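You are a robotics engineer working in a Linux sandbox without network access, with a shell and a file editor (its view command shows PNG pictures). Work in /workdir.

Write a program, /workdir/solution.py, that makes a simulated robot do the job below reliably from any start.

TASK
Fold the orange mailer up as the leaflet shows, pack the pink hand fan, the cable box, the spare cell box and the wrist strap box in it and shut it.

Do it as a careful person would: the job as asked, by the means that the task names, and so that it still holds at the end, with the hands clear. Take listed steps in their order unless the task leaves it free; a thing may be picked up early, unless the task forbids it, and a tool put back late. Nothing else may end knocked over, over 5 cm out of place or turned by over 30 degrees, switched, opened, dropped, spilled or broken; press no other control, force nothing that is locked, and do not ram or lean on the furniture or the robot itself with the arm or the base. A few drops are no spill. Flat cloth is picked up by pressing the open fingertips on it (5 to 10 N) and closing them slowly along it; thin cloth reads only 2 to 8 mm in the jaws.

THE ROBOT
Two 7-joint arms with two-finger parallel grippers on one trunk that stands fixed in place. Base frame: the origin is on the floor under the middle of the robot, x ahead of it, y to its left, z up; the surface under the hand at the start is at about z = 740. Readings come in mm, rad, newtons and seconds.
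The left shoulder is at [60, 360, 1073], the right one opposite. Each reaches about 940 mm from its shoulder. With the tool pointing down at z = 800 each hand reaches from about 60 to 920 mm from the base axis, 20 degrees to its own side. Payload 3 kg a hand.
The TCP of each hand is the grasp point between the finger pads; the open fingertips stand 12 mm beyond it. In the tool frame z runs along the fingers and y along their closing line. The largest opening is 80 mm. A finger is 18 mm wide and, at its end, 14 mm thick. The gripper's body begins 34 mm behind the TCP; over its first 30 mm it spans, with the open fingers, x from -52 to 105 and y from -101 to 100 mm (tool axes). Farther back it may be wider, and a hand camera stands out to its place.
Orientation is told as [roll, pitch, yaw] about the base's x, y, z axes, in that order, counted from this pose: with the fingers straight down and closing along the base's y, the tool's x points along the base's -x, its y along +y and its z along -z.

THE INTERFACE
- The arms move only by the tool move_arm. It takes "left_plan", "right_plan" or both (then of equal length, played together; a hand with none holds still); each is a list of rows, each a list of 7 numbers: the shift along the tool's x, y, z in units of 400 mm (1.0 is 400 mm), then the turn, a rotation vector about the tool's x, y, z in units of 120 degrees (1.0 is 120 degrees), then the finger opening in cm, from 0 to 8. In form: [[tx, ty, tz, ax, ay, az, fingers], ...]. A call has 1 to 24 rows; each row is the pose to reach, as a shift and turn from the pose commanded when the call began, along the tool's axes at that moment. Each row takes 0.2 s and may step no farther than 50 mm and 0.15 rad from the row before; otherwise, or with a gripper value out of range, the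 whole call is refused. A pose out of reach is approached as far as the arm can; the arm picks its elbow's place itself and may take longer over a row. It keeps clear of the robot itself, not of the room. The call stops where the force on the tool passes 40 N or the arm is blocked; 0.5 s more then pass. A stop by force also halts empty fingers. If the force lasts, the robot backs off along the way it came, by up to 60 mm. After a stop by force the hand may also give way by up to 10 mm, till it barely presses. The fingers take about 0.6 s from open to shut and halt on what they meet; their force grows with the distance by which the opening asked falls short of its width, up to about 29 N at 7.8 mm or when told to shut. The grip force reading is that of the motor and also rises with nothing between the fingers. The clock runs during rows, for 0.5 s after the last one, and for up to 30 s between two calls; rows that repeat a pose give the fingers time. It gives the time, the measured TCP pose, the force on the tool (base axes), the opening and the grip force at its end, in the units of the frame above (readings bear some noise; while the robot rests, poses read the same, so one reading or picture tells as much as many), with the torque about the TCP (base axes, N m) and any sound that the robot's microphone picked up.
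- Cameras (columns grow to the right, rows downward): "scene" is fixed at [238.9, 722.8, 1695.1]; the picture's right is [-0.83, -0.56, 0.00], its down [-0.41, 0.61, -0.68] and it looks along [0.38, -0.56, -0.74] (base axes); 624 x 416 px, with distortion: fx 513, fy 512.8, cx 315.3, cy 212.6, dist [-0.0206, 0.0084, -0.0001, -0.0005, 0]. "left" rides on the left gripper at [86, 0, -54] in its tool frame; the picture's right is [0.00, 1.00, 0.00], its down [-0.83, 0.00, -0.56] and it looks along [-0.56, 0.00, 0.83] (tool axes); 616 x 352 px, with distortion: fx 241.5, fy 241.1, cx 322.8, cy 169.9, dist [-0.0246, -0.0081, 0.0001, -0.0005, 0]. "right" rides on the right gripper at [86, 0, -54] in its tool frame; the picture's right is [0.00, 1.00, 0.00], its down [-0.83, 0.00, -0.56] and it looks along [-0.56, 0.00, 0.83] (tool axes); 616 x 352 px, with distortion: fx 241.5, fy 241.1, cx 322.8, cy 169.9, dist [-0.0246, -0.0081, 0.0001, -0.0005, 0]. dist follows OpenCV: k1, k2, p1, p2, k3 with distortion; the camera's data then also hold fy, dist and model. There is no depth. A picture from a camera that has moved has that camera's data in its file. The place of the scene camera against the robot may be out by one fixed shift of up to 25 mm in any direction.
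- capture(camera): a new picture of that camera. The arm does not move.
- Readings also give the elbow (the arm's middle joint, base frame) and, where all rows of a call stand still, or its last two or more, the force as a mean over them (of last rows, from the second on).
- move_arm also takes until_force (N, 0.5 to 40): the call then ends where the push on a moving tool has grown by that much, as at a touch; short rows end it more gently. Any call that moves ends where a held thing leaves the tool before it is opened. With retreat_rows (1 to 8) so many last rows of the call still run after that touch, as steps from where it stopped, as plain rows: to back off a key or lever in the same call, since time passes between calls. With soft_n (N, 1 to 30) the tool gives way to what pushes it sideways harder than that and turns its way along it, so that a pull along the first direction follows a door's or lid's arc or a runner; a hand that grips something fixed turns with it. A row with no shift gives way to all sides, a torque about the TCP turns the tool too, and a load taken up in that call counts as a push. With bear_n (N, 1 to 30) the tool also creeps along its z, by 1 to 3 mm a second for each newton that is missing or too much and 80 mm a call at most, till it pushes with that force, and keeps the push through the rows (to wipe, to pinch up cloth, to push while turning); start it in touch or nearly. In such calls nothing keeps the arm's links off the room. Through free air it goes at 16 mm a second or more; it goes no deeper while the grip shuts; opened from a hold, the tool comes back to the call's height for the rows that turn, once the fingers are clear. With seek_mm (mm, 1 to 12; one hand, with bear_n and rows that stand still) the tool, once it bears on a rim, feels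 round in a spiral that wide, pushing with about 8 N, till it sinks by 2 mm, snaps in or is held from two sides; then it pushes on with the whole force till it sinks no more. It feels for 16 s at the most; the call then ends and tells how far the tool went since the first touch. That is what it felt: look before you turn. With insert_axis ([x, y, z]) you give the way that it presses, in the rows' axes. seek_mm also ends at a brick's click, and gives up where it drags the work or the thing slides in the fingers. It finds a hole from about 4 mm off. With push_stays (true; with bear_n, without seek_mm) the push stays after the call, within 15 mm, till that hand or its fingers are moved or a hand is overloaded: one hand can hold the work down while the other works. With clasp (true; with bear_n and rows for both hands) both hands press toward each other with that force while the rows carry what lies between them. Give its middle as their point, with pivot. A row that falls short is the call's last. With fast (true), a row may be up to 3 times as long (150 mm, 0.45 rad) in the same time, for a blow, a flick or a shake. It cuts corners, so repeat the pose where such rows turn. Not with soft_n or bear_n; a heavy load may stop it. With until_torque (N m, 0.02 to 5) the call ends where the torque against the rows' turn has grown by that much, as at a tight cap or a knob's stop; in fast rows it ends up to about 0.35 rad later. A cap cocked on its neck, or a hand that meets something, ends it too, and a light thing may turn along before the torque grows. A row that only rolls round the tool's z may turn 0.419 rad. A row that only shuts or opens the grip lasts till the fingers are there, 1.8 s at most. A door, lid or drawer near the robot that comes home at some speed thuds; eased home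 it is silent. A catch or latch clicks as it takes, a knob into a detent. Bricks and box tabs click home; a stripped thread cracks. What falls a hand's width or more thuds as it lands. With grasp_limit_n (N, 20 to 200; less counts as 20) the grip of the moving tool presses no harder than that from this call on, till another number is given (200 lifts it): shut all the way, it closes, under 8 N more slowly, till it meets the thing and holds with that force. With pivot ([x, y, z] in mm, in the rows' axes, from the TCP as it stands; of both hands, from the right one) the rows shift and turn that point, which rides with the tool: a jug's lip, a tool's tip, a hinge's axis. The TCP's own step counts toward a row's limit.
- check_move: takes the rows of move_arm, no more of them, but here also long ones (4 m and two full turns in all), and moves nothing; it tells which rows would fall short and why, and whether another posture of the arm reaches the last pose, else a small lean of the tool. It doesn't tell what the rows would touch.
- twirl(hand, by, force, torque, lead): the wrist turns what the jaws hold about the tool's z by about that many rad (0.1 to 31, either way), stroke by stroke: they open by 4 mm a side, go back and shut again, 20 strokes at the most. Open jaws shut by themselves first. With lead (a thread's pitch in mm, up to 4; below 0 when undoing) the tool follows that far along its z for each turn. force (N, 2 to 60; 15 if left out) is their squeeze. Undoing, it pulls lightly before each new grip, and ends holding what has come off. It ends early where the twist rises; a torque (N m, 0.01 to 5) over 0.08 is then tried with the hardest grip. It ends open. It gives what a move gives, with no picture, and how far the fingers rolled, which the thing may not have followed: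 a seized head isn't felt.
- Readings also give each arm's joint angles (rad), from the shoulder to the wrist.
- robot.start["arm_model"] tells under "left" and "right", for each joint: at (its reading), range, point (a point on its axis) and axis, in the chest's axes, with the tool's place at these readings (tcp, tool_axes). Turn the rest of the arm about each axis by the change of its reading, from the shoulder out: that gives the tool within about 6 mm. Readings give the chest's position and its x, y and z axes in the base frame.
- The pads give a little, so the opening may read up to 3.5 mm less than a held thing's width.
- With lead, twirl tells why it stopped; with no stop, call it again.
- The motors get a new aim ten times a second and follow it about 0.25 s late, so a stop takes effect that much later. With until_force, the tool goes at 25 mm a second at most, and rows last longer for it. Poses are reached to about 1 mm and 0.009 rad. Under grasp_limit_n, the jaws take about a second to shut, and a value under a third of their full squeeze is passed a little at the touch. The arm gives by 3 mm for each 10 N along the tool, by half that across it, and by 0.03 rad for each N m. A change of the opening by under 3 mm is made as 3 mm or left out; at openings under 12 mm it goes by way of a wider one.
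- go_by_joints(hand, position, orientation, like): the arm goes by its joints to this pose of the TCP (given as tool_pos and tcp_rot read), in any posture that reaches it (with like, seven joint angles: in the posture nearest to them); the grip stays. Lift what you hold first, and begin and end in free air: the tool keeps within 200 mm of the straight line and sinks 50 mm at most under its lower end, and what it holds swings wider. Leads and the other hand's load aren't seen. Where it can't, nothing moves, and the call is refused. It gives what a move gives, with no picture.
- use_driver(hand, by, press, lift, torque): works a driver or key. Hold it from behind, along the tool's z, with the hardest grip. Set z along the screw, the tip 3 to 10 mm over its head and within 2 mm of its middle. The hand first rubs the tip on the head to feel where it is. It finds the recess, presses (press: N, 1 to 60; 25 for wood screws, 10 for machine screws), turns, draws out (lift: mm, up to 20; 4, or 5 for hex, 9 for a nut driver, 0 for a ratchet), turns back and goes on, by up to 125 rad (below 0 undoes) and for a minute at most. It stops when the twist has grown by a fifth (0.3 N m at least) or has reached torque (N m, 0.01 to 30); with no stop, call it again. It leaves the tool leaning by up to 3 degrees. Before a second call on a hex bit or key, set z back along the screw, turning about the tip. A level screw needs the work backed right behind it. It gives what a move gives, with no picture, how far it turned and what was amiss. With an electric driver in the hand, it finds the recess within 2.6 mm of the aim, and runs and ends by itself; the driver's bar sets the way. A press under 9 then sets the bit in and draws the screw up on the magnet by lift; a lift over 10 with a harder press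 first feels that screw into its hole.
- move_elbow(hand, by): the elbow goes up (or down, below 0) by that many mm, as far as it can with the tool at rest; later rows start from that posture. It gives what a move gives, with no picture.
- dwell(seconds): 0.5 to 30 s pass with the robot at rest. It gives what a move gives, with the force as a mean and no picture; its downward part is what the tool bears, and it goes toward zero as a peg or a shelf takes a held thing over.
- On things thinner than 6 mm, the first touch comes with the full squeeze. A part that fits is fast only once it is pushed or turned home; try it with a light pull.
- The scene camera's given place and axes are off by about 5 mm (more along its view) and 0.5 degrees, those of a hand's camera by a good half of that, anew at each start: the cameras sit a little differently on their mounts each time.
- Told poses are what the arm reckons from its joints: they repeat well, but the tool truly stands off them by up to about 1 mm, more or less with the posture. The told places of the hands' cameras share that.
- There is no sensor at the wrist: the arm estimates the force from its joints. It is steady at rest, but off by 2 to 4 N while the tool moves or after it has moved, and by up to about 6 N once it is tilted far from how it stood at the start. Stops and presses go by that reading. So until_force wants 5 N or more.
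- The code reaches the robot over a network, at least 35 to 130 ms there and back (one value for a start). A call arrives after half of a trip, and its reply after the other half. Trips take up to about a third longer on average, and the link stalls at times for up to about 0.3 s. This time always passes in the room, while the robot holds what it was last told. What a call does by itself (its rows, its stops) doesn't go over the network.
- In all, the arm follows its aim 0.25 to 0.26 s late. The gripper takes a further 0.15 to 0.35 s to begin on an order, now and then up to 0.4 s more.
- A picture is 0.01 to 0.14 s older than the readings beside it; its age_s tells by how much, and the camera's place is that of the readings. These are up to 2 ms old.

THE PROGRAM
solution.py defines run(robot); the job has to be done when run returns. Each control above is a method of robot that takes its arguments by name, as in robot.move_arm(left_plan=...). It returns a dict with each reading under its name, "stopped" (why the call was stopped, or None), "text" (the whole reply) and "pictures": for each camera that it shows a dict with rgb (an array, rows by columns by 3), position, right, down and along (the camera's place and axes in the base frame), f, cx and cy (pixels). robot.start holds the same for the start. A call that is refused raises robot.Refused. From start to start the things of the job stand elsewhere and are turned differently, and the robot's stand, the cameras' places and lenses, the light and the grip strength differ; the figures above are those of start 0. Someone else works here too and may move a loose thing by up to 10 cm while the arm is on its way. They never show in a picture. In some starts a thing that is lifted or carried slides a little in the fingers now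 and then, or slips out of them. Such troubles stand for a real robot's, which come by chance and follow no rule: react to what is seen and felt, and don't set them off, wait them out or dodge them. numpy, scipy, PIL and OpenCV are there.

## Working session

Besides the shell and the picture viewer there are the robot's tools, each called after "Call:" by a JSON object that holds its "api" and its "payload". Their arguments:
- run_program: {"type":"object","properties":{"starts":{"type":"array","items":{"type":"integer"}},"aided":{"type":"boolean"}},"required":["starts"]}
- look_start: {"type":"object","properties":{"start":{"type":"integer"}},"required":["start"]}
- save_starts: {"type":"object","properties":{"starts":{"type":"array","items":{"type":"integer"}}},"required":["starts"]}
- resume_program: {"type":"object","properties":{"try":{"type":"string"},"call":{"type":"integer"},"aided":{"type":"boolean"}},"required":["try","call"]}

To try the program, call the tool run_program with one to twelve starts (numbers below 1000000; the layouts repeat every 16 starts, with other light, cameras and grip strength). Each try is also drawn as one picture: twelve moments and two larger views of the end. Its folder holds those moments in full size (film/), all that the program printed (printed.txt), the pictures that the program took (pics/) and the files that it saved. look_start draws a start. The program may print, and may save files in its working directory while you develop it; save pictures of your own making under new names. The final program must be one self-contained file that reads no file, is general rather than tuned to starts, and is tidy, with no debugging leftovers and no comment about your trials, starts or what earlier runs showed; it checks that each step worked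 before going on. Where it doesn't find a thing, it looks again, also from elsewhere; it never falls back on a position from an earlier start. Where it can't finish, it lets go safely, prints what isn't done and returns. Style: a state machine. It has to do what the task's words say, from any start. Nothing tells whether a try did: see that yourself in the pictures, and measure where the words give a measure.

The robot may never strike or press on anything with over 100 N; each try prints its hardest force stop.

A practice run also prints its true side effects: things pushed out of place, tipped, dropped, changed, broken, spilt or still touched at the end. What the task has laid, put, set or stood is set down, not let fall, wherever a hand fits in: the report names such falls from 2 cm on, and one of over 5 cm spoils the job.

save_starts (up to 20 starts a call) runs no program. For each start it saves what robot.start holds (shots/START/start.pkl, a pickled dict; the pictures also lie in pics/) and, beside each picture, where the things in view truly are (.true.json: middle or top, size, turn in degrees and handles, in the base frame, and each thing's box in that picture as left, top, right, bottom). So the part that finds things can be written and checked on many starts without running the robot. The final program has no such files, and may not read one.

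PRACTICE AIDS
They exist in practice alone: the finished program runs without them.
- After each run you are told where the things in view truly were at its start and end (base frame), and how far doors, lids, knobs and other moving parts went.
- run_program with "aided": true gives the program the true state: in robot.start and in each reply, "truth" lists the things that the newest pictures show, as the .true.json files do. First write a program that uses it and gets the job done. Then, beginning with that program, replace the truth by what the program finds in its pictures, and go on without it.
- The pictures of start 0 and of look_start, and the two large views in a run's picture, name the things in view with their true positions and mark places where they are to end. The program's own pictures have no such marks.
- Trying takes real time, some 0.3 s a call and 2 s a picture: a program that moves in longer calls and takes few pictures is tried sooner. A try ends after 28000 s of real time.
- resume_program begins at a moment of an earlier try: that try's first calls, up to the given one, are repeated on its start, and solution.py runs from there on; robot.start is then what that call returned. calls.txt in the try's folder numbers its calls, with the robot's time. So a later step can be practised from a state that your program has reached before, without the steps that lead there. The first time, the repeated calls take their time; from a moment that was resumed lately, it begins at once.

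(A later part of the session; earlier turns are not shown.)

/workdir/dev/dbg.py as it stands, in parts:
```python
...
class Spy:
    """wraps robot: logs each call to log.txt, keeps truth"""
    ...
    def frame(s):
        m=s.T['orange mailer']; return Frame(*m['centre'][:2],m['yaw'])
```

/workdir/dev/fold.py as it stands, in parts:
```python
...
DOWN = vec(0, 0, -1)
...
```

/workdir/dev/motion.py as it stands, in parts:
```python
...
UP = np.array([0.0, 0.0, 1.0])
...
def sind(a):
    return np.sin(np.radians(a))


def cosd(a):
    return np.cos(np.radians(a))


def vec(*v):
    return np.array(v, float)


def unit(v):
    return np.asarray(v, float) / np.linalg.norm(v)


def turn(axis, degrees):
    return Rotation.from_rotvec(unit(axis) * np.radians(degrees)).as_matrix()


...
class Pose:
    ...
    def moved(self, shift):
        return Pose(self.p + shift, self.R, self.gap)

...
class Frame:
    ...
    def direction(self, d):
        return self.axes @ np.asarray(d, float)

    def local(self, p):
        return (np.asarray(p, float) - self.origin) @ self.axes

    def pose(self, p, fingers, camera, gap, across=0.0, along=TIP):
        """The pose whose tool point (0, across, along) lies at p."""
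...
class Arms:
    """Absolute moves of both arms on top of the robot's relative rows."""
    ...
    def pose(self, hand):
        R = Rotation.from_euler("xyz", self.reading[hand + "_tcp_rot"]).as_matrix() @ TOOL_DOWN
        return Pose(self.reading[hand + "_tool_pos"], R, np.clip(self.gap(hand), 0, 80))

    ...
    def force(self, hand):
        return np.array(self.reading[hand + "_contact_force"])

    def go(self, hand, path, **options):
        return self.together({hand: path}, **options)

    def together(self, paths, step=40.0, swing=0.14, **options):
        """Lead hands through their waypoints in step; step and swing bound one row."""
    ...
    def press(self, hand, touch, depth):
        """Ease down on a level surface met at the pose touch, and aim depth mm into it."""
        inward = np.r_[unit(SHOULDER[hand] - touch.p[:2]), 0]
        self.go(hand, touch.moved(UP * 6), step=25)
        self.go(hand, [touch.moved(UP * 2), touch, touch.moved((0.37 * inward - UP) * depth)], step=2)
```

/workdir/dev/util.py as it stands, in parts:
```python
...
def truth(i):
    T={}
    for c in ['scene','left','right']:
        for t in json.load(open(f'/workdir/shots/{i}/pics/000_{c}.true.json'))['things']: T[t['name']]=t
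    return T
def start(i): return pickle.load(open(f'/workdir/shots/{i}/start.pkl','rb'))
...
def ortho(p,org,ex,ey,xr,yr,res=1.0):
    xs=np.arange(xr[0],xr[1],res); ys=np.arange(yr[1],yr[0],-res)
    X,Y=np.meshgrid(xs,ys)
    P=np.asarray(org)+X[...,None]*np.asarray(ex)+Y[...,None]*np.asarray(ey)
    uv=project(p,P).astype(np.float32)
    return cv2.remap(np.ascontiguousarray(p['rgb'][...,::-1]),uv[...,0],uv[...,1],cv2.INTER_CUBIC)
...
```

```bash
cd /workdir && dev/l
```

```text
runs/014_start1
0  l[-157.9,50.9,236.3]F[0,0,0]g80 r[359.0,-31.1,309.0]F[0,0,0]g80 M[543,-7,741]-86t0 
1  l[-19.6,-24.0,55.3]F[0,1,0]g80 r[115.6,230.5,65.2]F[0,1,0]g80 
2  l[-19.8,-24.3,21.4]F[0,1,0]g80 
3  l[-20.1,-24.5,15.1]F[-1,1,13]g80 
4  r[116.4,230.5,21.6]F[0,1,0]g80 
5  r[115.7,230.4,15.2]F[-1,-2,4]g80 
6  r[110.9,227.3,16.1]F[1,5,0]g80 M[542,-7,741]-87t0 
7  r[111.9,226.7,16.6]F[2,7,0]g80 M[542,-6,741]-87t0 
8  r[111.8,226.5,15.6]F[3,9,1]g80 
9  r[111.9,226.3,34.4]F[2,7,-1]g80 M[540,-6,741]-87t0 B=3 Rw=2 lid=3
10  r[111.7,221.9,58.2]F[2,8,0]g80 B=7 Rw=4 lid=8
11  r[111.5,215.3,79.5]F[3,9,0]g80 B=11 lid=12
12  r[109.7,198.4,108.3]F[-1,0,0]g80 B=-0 Rw=1 lid=0
15  l[-19.8,-24.2,67.3]F[1,0,-1]g80 r[109.6,198.4,166.9]F[0,1,0]g80 
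16  l[-45.1,26.5,38.3]F[0,1,1]g80 r[40.1,-112.5,45.5]F[0,0,0]g80 
17  l[-44.7,27.0,23.9]F[1,0,0]g80 
18  l[-44.8,26.8,17.6]F[1,3,17]g80 
19  r[40.1,-112.4,21.0]F[-2,-1,2]g80 
20  r[40.0,-111.6,14.9]F[0,1,3]g80 
21  r[40.6,-104.2,15.7]F[-2,0,0]g80 
22  r[40.0,-103.8,15.1]F[1,-7,1]g80 
23  r[40.4,-103.7,14.6]F[-1,-11,3]g80 M[541,-6,741]-87t0 
24  r[39.0,-103.6,14.6]F[1,-11,1]g80 M[542,-6,741]-86t0 
25  r[40.5,-103.6,14.5]F[3,-11,2]g80 M[544,-5,741]-86t0 
26  r[39.7,-104.5,15.5]F[2,-11,0]g80 M[547,-4,741]-85t0 
27  r[39.5,-103.9,14.7]F[3,-11,0]g80 M[549,-4,741]-85t0 
28  r[38.7,-104.5,15.1]F[2,-12,0]g80 M[551,-3,741]-84t0 
```

```bash
cd /workdir; ls; ls dev runs; cat solution.py
```

```text
dev
pics
runs
shots
solution.py
start0
v
dev:
__pycache__
dbg.py
fold.py
l
lib0.py
mont.py
motion.py
util.py

runs:
002_start0
003_start1
004_start1
005_start1
006_start1
007_start1
008_start1
009_start1
010_start1
011_start10
012_start1
013_start10
014_start1
import sys
sys.path.insert(0,'/workdir/dev')
from dbg import *
from fold import *
def run(robot):
    spy=Spy(robot); arms=Arms(spy); F=spy.frame()
    try:
        hold=F.pose((-20,-25,3),DOWN,(0,-1,0),80)
        H=Hinge(F,(0,69),(1,0),(127,261),(-0.35,-0.94),(0.94,-0.35))
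        arms.together({'left':hold.moved(UP*40),'right':H.pad(H.point(0,-7)+UP*50,3)})
        arms.press('left',hold,7)
        pry_up(arms,H,8,50,1.0)
        spy.capture(camera='scene');spy.capture(camera='right')
        arms.together({h:arms.aim[h].moved(UP*60) for h in HANDS})
        F=spy.frame()
        hold=F.pose((-45,20,3+9*sind(30)),(0,-0.5,-0.866),(0,-1,0),80)
        H=Hinge(F,(0,-69),(-1,0),(40,-144),(0,1),(1,0))
        arms.together({'left':hold.moved(UP*20),'right':[H.pad(vec(160,-150,130),3),H.pad(H.point(0,-7)+UP*30,3)]})
        arms.press('left',hold,8)
        pry_up(arms,H,14,55)
        spy.capture(camera='scene');spy.capture(camera='right')
    except StepFailed as e: print(e)
```

```bash
cd /workdir/dev; cat motion.py; cat fold.py; cat dbg.py; cat l; cat util.py
```

```text
import numpy as np
from scipy.spatial.transform import Rotation

HANDS = ("left", "right")
TABLE_Z = 740.0
TIP = 12.0                                   # fingertips beyond the TCP
SHOULDER = {"left": np.array([60.0, 360.0]), "right": np.array([60.0, -360.0])}
TOOL_DOWN = np.diag([-1.0, 1.0, -1.0])
UP = np.array([0.0, 0.0, 1.0])


class StepFailed(Exception):
    """A step did not have its effect; the state machine decides what follows."""


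def sind(a):
    return np.sin(np.radians(a))


def cosd(a):
    return np.cos(np.radians(a))


def vec(*v):
    return np.array(v, float)


def unit(v):
    return np.asarray(v, float) / np.linalg.norm(v)


def turn(axis, degrees):
    return Rotation.from_rotvec(unit(axis) * np.radians(degrees)).as_matrix()


def wrap(degrees, period=360.0):
    return (degrees + period / 2) % period - period / 2


def sweep(a, b, step):
    """Values from a (left out) to b, no farther apart than step."""
    return np.linspace(a, b, max(1, int(np.ceil(abs(b - a) / step))) + 1)[1:]


class Pose:
    """A TCP pose in the base frame, with the opening of the jaws in mm."""

    def __init__(self, p, R, gap):
        self.p, self.R, self.gap = np.array(p, float), R, float(gap)

    def moved(self, shift):
        return Pose(self.p + shift, self.R, self.gap)

    def opened(self, gap):
        return Pose(self.p, self.R, gap)

    def at_height(self, z):
        return self.moved(UP * (TABLE_Z + z - self.p[2]))


class Frame:
    """A frame on the table top. With side -1 it is mirrored, so that one
    description of a fold serves both halves of the mailer and both hands."""

    def __init__(self, x, y, yaw, side=1):
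        self.x, self.y, self.yaw, self.side = x, y, yaw, side
        self.origin = vec(x, y, TABLE_Z)
        self.axes = turn(UP, yaw) @ np.diag([side, 1.0, 1.0])
        self.worker, self.helper = HANDS[::-side]

    def on(self, side):
        return Frame(self.x, self.y, self.yaw, side)

    def point(self, p):
        return self.origin + np.asarray(p, float) @ self.axes.T

    def direction(self, d):
        return self.axes @ np.asarray(d, float)

    def local(self, p):
        return (np.asarray(p, float) - self.origin) @ self.axes

    def pose(self, p, fingers, camera, gap, across=0.0, along=TIP):
        """The pose whose tool point (0, across, along) lies at p."""
        z = unit(self.direction(fingers))
        x = self.direction(camera)
        x = unit(x - z * (x @ z))
        R = np.column_stack([x, np.cross(z, x), z])
        return Pose(self.point(p) - R @ vec(0, self.side * across, along), R, gap)


class Arms:
    """Absolute moves of both arms on top of the robot's relative rows."""

    def __init__(self, robot):
        self.robot, self.reading = robot, robot.start
        self.aim = {hand: self.pose(hand) for hand in HANDS}
        self.sounds = []

    def pose(self, hand):
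        R = Rotation.from_euler("xyz", self.reading[hand + "_tcp_rot"]).as_matrix() @ TOOL_DOWN
        return Pose(self.reading[hand + "_tool_pos"], R, np.clip(self.gap(hand), 0, 80))

    def gap(self, hand):
        return self.reading[hand + "_grip_width"]

    def force(self, hand):
        return np.array(self.reading[hand + "_contact_force"])

    def go(self, hand, path, **options):
        return self.together({hand: path}, **options)

    def together(self, paths, step=40.0, swing=0.14, **options):
        """Lead hands through their waypoints in step; step and swing bound one row."""
        paths = {h: p if isinstance(p, list) else [p] for h, p in paths.items()}
        rows = {h: [self.aim[h]] for h in paths}
        for i in range(max(map(len, paths.values()))):
            legs = {h: (rows[h][-1], p[min(i, len(p) - 1)]) for h, p in paths.items()}
            turns = {h: Rotation.from_matrix(a.R.T @ b.R).as_rotvec() for h, (a, b) in legs.items()}
            count = max(max(np.linalg.norm(b.p - a.p) / step, np.linalg.norm(turns[h]) / swing)
                        for h, (a, b) in legs.items())
            for t in sweep(0, 1, 1 / max(count, 1)):
                for h, (a, b) in legs.items():
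                    R = a.R @ Rotation.from_rotvec(turns[h] * t).as_matrix()
                    rows[h].append(Pose(a.p + (b.p - a.p) * t, R, b.gap))
        for first in range(1, max(map(len, rows.values())), 24):
            self._play({h: r[first:first + 24] for h, r in rows.items()}, options)

    def _play(self, rows, options):
        plans = {}
        for hand, poses in rows.items():
            a = self.aim[hand]
            plans[hand + "_plan"] = [
                np.r_[a.R.T @ (b.p - a.p) / 400,
                      Rotation.from_matrix(a.R.T @ b.R).as_rotvec() / np.radians(120),
                      b.gap / 10].tolist() for b in poses]
        self.reading = self.robot.move_arm(**plans, **options)
        self.aim.update({hand: poses[-1] for hand, poses in rows.items()})
        if self.reading["stopped"]:
            for hand in HANDS:
                self.aim[hand] = self.pose(hand).opened(self.aim[hand].gap)
            raise StepFailed(self.reading["stopped"])

    def jaws(self, hand, gap):
        self.go(hand, self.aim[hand].opened(gap))

    def wait(self, seconds):
        while seconds >= 0.5:
            self.reading = self.robot.dwell(seconds=min(seconds, 30))
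            seconds -= 30

    def press(self, hand, touch, depth):
        """Ease down on a level surface met at the pose touch, and aim depth mm into it."""
        inward = np.r_[unit(SHOULDER[hand] - touch.p[:2]), 0]
        self.go(hand, touch.moved(UP * 6), step=25)
        self.go(hand, [touch.moved(UP * 2), touch, touch.moved((0.37 * inward - UP) * depth)], step=2)
from motion import *
DOWN = vec(0, 0, -1)
CARD = 3.0


def rest_after(angle):
    """Where a crease that was bent to this angle springs back to."""
    return max(0.0, 0.56 * angle - 7.5)


class Hinge:
    """A panel's free edge, swinging about a crease, as seen by one open finger pad."""

    def __init__(self, frame, pivot, axis, edge, inward, camera):
        self.frame, self.pivot, self.axis = frame, vec(*pivot, CARD / 2), vec(*axis, 0)
        self.edge, self.inward, self.camera = vec(*edge, CARD / 2), unit(vec(*inward, 0)), vec(*camera, 0)

    def point(self, angle, inset=0.0):
        return self.pivot + turn(self.axis, angle) @ (self.edge + self.inward * inset - self.pivot)

    def pad(self, p, lean):
        """The pose that puts the tip of the pushing pad at p, the pad leaning back like a ramp."""
        fingers = self.inward * sind(lean) + DOWN * cosd(lean)
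        across = -40 * np.sign(np.cross(fingers, self.camera) @ self.inward)
        return self.frame.pose(p, fingers, self.camera, 80, across)


def pry_up(arms, hinge, push, top, slack=0.0):
    """Raise a panel that lies flat: press a pad against its cut edge and carry it up by friction."""
    frame, hand = hinge.frame, hinge.frame.worker
    inward = frame.direction(hinge.inward)
    beside = hinge.pad(hinge.point(0, -7) - UP * 0.8, 3)
    arms.go(hand, beside.moved(UP * 6), step=25)
    idle = arms.force(hand)
    arms.go(hand, [beside.moved(UP * 2), beside.moved(UP * -1.5)], step=1.2)
    level = arms.pose(hand).p[2] + 0.3
    aim = beside.moved(UP * (level - beside.p[2]))
    arms.go(hand, [aim, aim.moved(inward * 8)], step=2.5)
    for _ in range(7):
        lack = push + (arms.force(hand) - idle) @ inward
        if lack < 1.0:
            break
        sink = arms.pose(hand).p[2] - level - max(0.0, arms.force(hand)[2] - idle[2] - 1) / 3
        arms.go(hand, arms.aim[hand].moved(inward * min(3.0, lack / 1.6) - UP * sink), step=1.5)
    else:
        raise StepFailed("the pad found no edge to push on")
    held = arms.pose(hand)
    strain = frame.axes.T @ (arms.aim[hand].p - held.p)
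    strain, offset = strain @ hinge.inward, strain - hinge.inward * (strain @ hinge.inward)
    start, angle = Pose(held.p + frame.direction(offset), beside.R, 80), 0.0
    for stop in (6, 13, 20, 30, 42, top):
        arms.go(hand, [start.moved(frame.direction(
            hinge.point(a, strain + slack * min(1, a / 20) ** 2) - hinge.edge)) for a in sweep(angle, stop, 2.5)])
        angle = stop
        load = -(arms.force(hand) - idle) @ frame.direction(turn(hinge.axis, angle) @ hinge.inward)
        print('   pry',angle,round(load,1),round(strain,1),arms.robot.A)
        if load < 0.25 * push:
            return angle
        strain += np.clip((push - load) / 2.5, -1.5, 1.5)
    rest = rest_after(top)
    back = [start.moved(frame.direction(hinge.point(a, strain * (0.4 + 0.6 * (a - rest) / (top - rest))) - hinge.edge))
            for a in sweep(top, rest, 5)]
    arms.go(hand, back + [hinge.pad(hinge.point(rest, -10), 3)])
    return top
import numpy as np
from motion import *
SH={'left ':'L','right ':'R','outer wall':'out','inner wall':'in','wall top':'top','front ear':'fe','back ear':'be','front wall':'F','back wall':'B','lid wing':'w','tuck flap':'tuck','orange mailer ':''}
def short(n):
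    for a,b in SH.items(): n=n.replace(a,b)
    return n
STD=('clock','left_','right_','chest','left joints allow','right joints allow')
class Spy:
    """wraps robot: logs each call to log.txt, keeps truth"""
    def __init__(s,robot):
        s.r=robot; s.start=robot.start; s.T={}; s.A={}; s.n=0; s.f=open('log.txt','w'); s.tag=''; s.M=None; s.lastM=''; s.note(robot.start,'start',HANDS)
    def note(s,r,name,hands):
        ch=[]
        for t in r.get('truth') or []:
            s.T[t['name']]=t
            if 'now' in t:
                k=short(t['name'])
                if abs(t['now']-s.A.get(k,0))>0.9: ch.append(f"{k}={t['now']:.0f}"); s.A[k]=t['now']
        o=f"{s.n} {s.tag} "; s.tag=''
        m=s.T.get('orange mailer')
        if m: s.M=Frame(*m['centre'][:2],m['yaw'])
        if name=='capture':
            if ch: print(o+'cap '+' '.join(ch),file=s.f,flush=True)
            return
        M=s.M or Frame(0,0,0)
        for h in hands:
            o+=f"{h[0]}{np.round(M.local(r[h+'_tool_pos']),1).tolist()}F{np.round(r[h+'_contact_force']@M.axes).astype(int).tolist()}g{r[h+'_grip_width']:.0f} "
        if m:
            ms=f"M{[int(v) for v in m['centre']]}{m['yaw']:.0f}t{m['tilt']} ".replace('742]','741]')
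            if ms!=s.lastM: o+=ms; s.lastM=ms
        o+=' '.join(sorted(ch))
        o+=' '.join(' !'+l[:150] for l in r['text'].split('\n') if l and not l.startswith(STD))
        print(o.replace(', ',','),file=s.f,flush=True)
    def __getattr__(s,name):
        def call(**kw):
            r=getattr(s.r,name)(**kw); s.n+=1
            if name!='check_move': s.note(r,name,[h for h in HANDS if h+'_plan' in kw or kw.get('hand')==h] or HANDS)
            return r
        return call
    def frame(s):
        m=s.T['orange mailer']; return Frame(*m['centre'][:2],m['yaw'])
#!/bin/bash
# show the log of the last run
cd /workdir; d=$(ls -d runs/*|tail -1); echo $d; tail -n ${1:-200} $d/log.txt
import json,pickle,numpy as np,cv2
def truth(i):
    T={}
    for c in ['scene','left','right']:
        for t in json.load(open(f'/workdir/shots/{i}/pics/000_{c}.true.json'))['things']: T[t['name']]=t
    return T
def start(i): return pickle.load(open(f'/workdir/shots/{i}/start.pkl','rb'))
def project(p,P):
    P=np.asarray(P,float)-np.asarray(p['position'])
    z=P@np.asarray(p['along']); x=P@np.asarray(p['right'])/z; y=P@np.asarray(p['down'])/z
    k1,k2,p1,p2,k3=p['dist']; r2=x*x+y*y
    bad=(z<=1)|(r2>3.2)
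    s=1+k1*r2+k2*r2*r2+k3*r2**3
    xd=x*s+2*p1*x*y+p2*(r2+2*x*x); yd=y*s+p1*(r2+2*y*y)+2*p2*x*y
    u=p['f']*xd+p['cx']; v=p['fy']*yd+p['cy']
    return np.stack([np.where(bad,-1e4,u),np.where(bad,-1e4,v)],-1)
def ortho(p,org,ex,ey,xr,yr,res=1.0):
    xs=np.arange(xr[0],xr[1],res); ys=np.arange(yr[1],yr[0],-res)
    X,Y=np.meshgrid(xs,ys)
    P=np.asarray(org)+X[...,None]*np.asarray(ex)+Y[...,None]*np.asarray(ey)
    uv=project(p,P).astype(np.float32)
    return cv2.remap(np.ascontiguousarray(p['rgb'][...,::-1]),uv[...,0],uv[...,1],cv2.INTER_CUBIC)
def loadpic(path):
    p=json.load(open(path.replace('.png','.json'))); p['rgb']=cv2.imread(path)[...,::-1].copy(); 
    for k in ('position','right','down','along','dist'): p[k]=np.array(p[k],float)
    return p
```

View /workdir/start0/pics/000_scene.png

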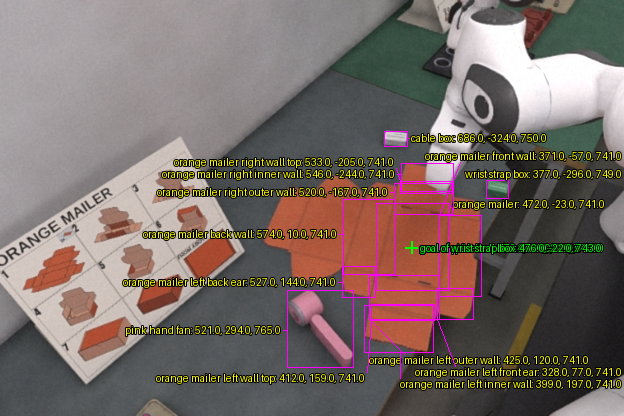

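```bash
cd /workdir; cat runs/014_start1/log.txt | cut -c1-150; python3 -c "
import cv2
a=cv2.imread('start0/pics/000_right.png'); 
b=cv2.resize(a[120:352,170:480],None,fx=3,fy=3,interpolation=cv2.INTER_CUBIC); cv2.imwrite('v/a.png',b)"
```

```text
0  l[-157.9,50.9,236.3]F[0,0,0]g80 r[359.0,-31.1,309.0]F[0,0,0]g80 M[543,-7,741]-86t0 
1  l[-19.6,-24.0,55.3]F[0,1,0]g80 r[115.6,230.5,65.2]F[0,1,0]g80 
2  l[-19.8,-24.3,21.4]F[0,1,0]g80 
3  l[-20.1,-24.5,15.1]F[-1,1,13]g80 
4  r[116.4,230.5,21.6]F[0,1,0]g80 
5  r[115.7,230.4,15.2]F[-1,-2,4]g80 
6  r[110.9,227.3,16.1]F[1,5,0]g80 M[542,-7,741]-87t0 
7  r[111.9,226.7,16.6]F[2,7,0]g80 M[542,-6,741]-87t0 
8  r[111.8,226.5,15.6]F[3,9,1]g80 
9  r[111.9,226.3,34.4]F[2,7,-1]g80 M[540,-6,741]-87t0 B=3 Rw=2 lid=3
10  r[111.7,221.9,58.2]F[2,8,0]g80 B=7 Rw=4 lid=8
11  r[111.5,215.3,79.5]F[3,9,0]g80 B=11 lid=12
12  r[109.7,198.4,108.3]F[-1,0,0]g80 B=-0 Rw=1 lid=0
15  l[-19.8,-24.2,67.3]F[1,0,-1]g80 r[109.6,198.4,166.9]F[0,1,0]g80 
16  l[-45.1,26.5,38.3]F[0,1,1]g80 r[40.1,-112.5,45.5]F[0,0,0]g80 
17  l[-44.7,27.0,23.9]F[1,0,0]g80 
18  l[-44.8,26.8,17.6]F[1,3,17]g80 
19  r[40.1,-112.4,21.0]F[-2,-1,2]g80 
20  r[40.0,-111.6,14.9]F[0,1,3]g80 
21  r[40.6,-104.2,15.7]F[-2,0,0]g80 
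22  r[40.0,-103.8,15.1]F[1,-7,1]g80 
23  r[40.4,-103.7,14.6]F[-1,-11,3]g80 M[541,-6,741]-87t0 
24  r[39.0,-103.6,14.6]F[1,-11,1]g80 M[542,-6,741]-86t0 
25  r[40.5,-103.6,14.5]F[3,-11,2]g80 M[544,-5,741]-86t0 
26  r[39.7,-104.5,15.5]F[2,-11,0]g80 M[547,-4,741]-85t0 
27  r[39.5,-103.9,14.7]F[3,-11,0]g80 M[549,-4,741]-85t0 
28  r[38.7,-104.5,15.1]F[2,-12,0]g80 M[551,-3,741]-84t0 
```

View /workdir/v/a.png

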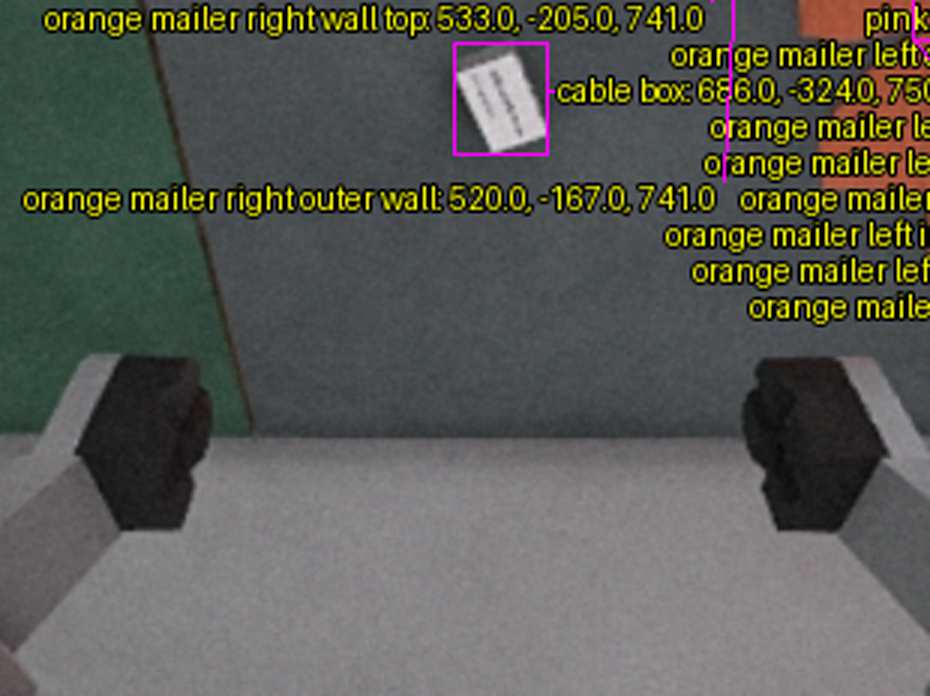

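```bash
cd /workdir
cat > solution.py <<'E'
import sys
sys.path.insert(0,'/workdir/dev')
from dbg import *
from fold import *
def rake(F,p,n,lean,yaw=0,roll=0,cam=-1,gap=70):
    """both fingers' side faces toward n; p = middle of the leading tip edges"""
    n=unit(vec(*n,0)); t=np.cross(n,UP)
    Q=turn(UP,yaw)@turn(n,roll)@turn(t,lean)
    z=Q@DOWN; x=Q@(cam*n)
    return F.pose(vec(*p)-9*(Q@n),z,x,gap)
def run(robot):
    spy=Spy(robot); arms=Arms(spy); F=spy.frame()
    try:
        hold=F.pose((0,45,3+9*sind(30)),(0,-0.5,-0.866),(0,1,0),80)
        hold=F.pose((0,45,3+9*sind(30)),(0,-0.5,-0.866),(0,-1,0),80)
        n=(0,1); N=F.direction((0,1,0)); h='right'
        def R(y,z,lean=0,yaw=0,roll=0): return rake(F,(45,y,z),n,lean,yaw,roll,gap=50)
        arms.together({'left':hold.moved(UP*40),'right':R(-153,40,0,3)})
        arms.press('left',hold,10)
        arms.go(h,R(-153,6,0,3),step=25)
        idle=arms.force(h)
        arms.go(h,[R(-153,2,0,3),R(-153,-2,0,3)],step=1.2)
        z0=arms.pose(h).p[2]-752+0.4
        print('z0',z0)
        y=-144; z=z0
        arms.go(h,[R(-153,z,0,3),R(y,z,0,3)],step=2.5)
        for i in range(6):
            lack=10+(arms.force(h)-idle)@N
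            z-=arms.pose(h).p[2]-752-z0
            if lack<1: break
            y+=min(3,lack/2)
            arms.go(h,R(y,z,0,3),step=1.5)
        print('y',y,z)
        for k in range(1):
            spy.tag='A up';arms.go(h,R(y,z+3,0,3,-4.4),step=1.5)
            spy.tag='swap';arms.go(h,[R(y+2,z+3,0,0,-4.4),R(y,z+3,0,-3,-4.4)],step=2)
            spy.tag='A dn';arms.go(h,[R(y,z,0,-3,0),R(y+2,z,0,0,0)],step=2)
        ye=F.local(arms.pose(h).p)[1]+9
        print('edge',ye)
        s=y+2-ye
        for a,lean,st in ((10,8,s),(16,16,s),(24,24,s*.8),(35,30,s*.6),(50,30,s*.5),(70,30,s*.5),(90,20,s*.5)):
            e=vec(0,ye+75-75*cosd(a),75*sind(a))
            e+=7*vec(0,sind(lean),-cosd(lean))+st*vec(0,cosd(lean/2),sind(lean/2))
            spy.tag='a%d'%a; arms.go(h,R(e[1],e[2]+z-z0+1,lean),step=8,swing=.08)
        spy.capture(camera='scene');spy.capture(camera='right')
    except StepFailed as e: print(e)
E
```

```text
(no output)
```

Call:
{"api": "run_program", "payload": {"starts": [1], "aided": true}}

```text
start 1: the program ran to its end; ended at 25 s after 19 calls; force stops 0; side effects: sample box is still touched; sample box front is still touched; picture: runs/015_start1/film.png
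truly, at the start (base frame, mm): orange mailer middle [543.0, -7.0, 741.0], turned -86.0 degrees; pink hand fan middle [473.0, 368.0, 765.0], turned 31.0 degrees; orange mailer inside top [547.0, -7.0, 743.0], turned -86.0 degrees; cable box middle [439.0, -328.0, 750.0], turned -8.0 degrees; spare cell box middle [602.0, -362.0, 752.0], turned 18.0 degrees; wrist strap box middle [810.0, -205.0, 749.0], turned 50.0 degrees; orange mailer left outer wall middle [534.0, 144.0, 741.0], turned to 0.0 degrees (shut 90.0, open 0.0); orange mailer left back ear middle [639.0, 141.0, 741.0], turned to 0.0 degrees (shut 90.0, open 0.0); orange mailer left wall top middle [531.0, 185.0, 741.0], turned to 0.0 degrees (shut 90.0, open 0.0); orange mailer left inner wall middle [529.0, 225.0, 741.0], turned to 0.0 degrees (shut 90.0, open 0.0); orange mailer left front ear middle [429.0, 128.0, 741.0], turned to -0.0 degrees (shut 90.0, open 0.0); orange mailer left lid wing middle [747.0, 136.0, 741.0], turned to 0.0 degrees (shut 90.0, open 0.0); orange mailer back wall middle [649.0, 0.0, 741.0], turned to -0.0 degrees (shut 90.0, open 0.0); orange mailer front wall middle [437.0, -13.0, 741.0], turned to 0.0 degrees (shut 90.0, open 0.0); orange mailer lid middle [754.0, 6.0, 741.0], turned to -0.0 degrees (shut 90.0, open 0.0); orange mailer right inner wall middle [557.0, -239.0, 741.0], turned to 0.0 degrees (shut 90.0, open 0.0)
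truly, at the end (base frame, mm): orange mailer middle [546.0, -7.0, 742.0], turned -85.0 degrees; pink hand fan middle [473.0, 368.0, 765.0], turned 31.0 degrees; orange mailer inside top [550.0, -7.0, 743.0], turned -85.0 degrees; cable box middle [439.0, -328.0, 750.0], turned -8.0 degrees; spare cell box middle [602.0, -362.0, 752.0], turned 18.0 degrees; wrist strap box middle [810.0, -205.0, 749.0], turned 50.0 degrees; orange mailer back wall middle [653.0, 1.0, 741.0], turned to 0.0 degrees (shut 90.0, open 0.0); orange mailer front wall middle [478.0, -13.0, 779.0], turned to 90.7 degrees (shut 90.0, open 0.0); orange mailer right front ear middle [489.0, -153.0, 778.0], turned to 0.0 degrees (shut 90.0, open 0.0); orange mailer left back ear middle [640.0, 142.0, 742.0], turned to 0.0 degrees (shut 90.0, open 0.0); orange mailer right back ear middle [662.0, -140.0, 742.0], turned to 0.0 degrees (shut 90.0, open 0.0); orange mailer right outer wall middle [558.0, -158.0, 742.0], turned to 0.3 degrees (shut 90.0, open 0.0); orange mailer left outer wall middle [534.0, 143.0, 742.0], turned to 0.3 degrees (shut 90.0, open 0.0); orange mailer lid middle [757.0, 9.0, 742.0], turned to 0.0 degrees (shut 90.0, open 0.0); orange mailer right wall top middle [561.0, -198.0, 742.0], turned to 0.0 degrees (shut 90.0, open 0.0); orange mailer left front ear middle [467.0, 128.0, 778.0], turned to -0.0 degrees (shut 90.0, open 0.0)
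truly, parts that move: orange mailer left outer wall turns from 90 (shut) to 0 (open) degrees: 0 at the start, 0 to 0.3 on the way, 0.3 at the end; orange mailer left back ear turns from 90 (shut) to 0 (open) degrees: 0 at the start, 0 to 0 on the way, 0 at the end; orange mailer left wall top turns from 90 (shut) to 0 (open) degrees: 0 at the start, 0 to 0 on the way, -0 at the end; orange mailer left inner wall turns from 90 (shut) to 0 (open) degrees: 0 at the start, 0 to 0 on the way, 0 at the end; orange mailer left front ear turns from 90 (shut) to 0 (open) degrees: -0 at the start, -0 to -0 on the way, -0 at the end; orange mailer left lid wing turns from 90 (shut) to 0 (open) degrees: 0 at the start, 0 to 0 on the way, 0 at the end; orange mailer back wall turns from 90 (shut) to 0 (open) degrees: -0 at the start, -0 to 2 on the way, 0 at the end; orange mailer front wall turns from 90 (shut) to 0 (open) degrees: 0 at the start, 0 to 90.7 on the way, 90.7 at the end
z0 0.7999999999999773
y -141.85352101430212 0.8000000000000228
edge -143.2511124506813
```

```bash
cd /workdir; dev/l
```

```text
runs/015_start1
0  l[-157.9,50.9,236.3]F[0,0,0]g80 r[359.0,-31.1,309.0]F[0,0,0]g80 M[543,-7,741]-86t0 
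1  l[0.1,51.0,57.2]F[0,0,1]g80 r[45.9,-162.9,52.0]F[-1,1,0]g50 
2  l[-0.0,51.1,24.0]F[0,0,2]g80 
3  l[-0.2,51.1,17.7]F[0,1,21]g80 
4  r[45.8,-162.7,18.3]F[-1,1,0]g50 
5  r[45.4,-162.2,12.4]F[0,0,5]g50 
6  r[45.7,-154.8,12.8]F[-1,-5,0]g50 
7  r[45.8,-154.4,12.8]F[-2,-9,1]g50 
8 A up r[45.3,-153.9,15.3]F[0,-7,0]g50 F=4
9 swap r[44.7,-153.5,15.5]F[0,-7,0]g50 F=2
10 A dn r[45.6,-152.3,12.5]F[-2,-8,1]g50 
11 a10 r[46.4,-153.3,16.3]F[0,-8,-1]g50 M[544,-7,741]-86t0 F=6
12 a16 r[46.9,-153.2,23.6]F[1,-10,-3]g50 M[545,-7,741]-86t1 F=10
13 a24 r[47.0,-152.7,32.5]F[3,-13,-2]g50 M[546,-7,744]-86t2 B=2 F=15
14 a35 r[46.1,-143.9,44.3]F[-1,-10,-2]g50 M[546,-7,741]-86t0 B=0 F=33
15 a50 r[43.1,-131.2,58.3]F[-2,-5,-2]g50 M[546,-7,741]-85t0 F=48
16 a70 r[43.3,-108.0,71.5]F[-1,-4,-2]g50 M[546,-7,744]-85t2 B=2 F=66
17 a90 r[43.5,-82.3,77.5]F[-2,-3,-1]g50 M[546,-7,741]-85t0 B=0 F=91
```

```bash
cd /workdir
cat > dev/lay.py <<'E'
from util import *
ims=[]
for i in range(16):
    s=start(i); p=s['pictures']['scene']
    im=ortho(p,(0,0,740),(0,-1,0),(1,0,0),(-750,750),(0,1200),res=4)
    for x in range(0,1201,200): cv2.line(im,(0,(1200-x)//4),(6,(1200-x)//4),(0,255,255),1)
    cv2.circle(im,(750//4,(1200-500)//4),3,(0,255,0),-1)
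    m=truth(i)['orange mailer']
    cv2.putText(im,f"{i} {m['centre'][:2]} {m['yaw']}",(10,15),0,0.45,(0,255,255),1)
    ims.append(im)
cv2.imwrite('v/a.png',np.vstack([np.hstack(ims[k*4:k*4+4]) for k in range(4)]))
E
cd dev; python3 lay.py; mv v/a.png ../v/ 2>/dev/null; cd ..; sed -i "s#'v/a.png'#'/workdir/v/a.png'#" dev/lay.py; cd dev; python3 lay.py
```

```text
(no output)
```

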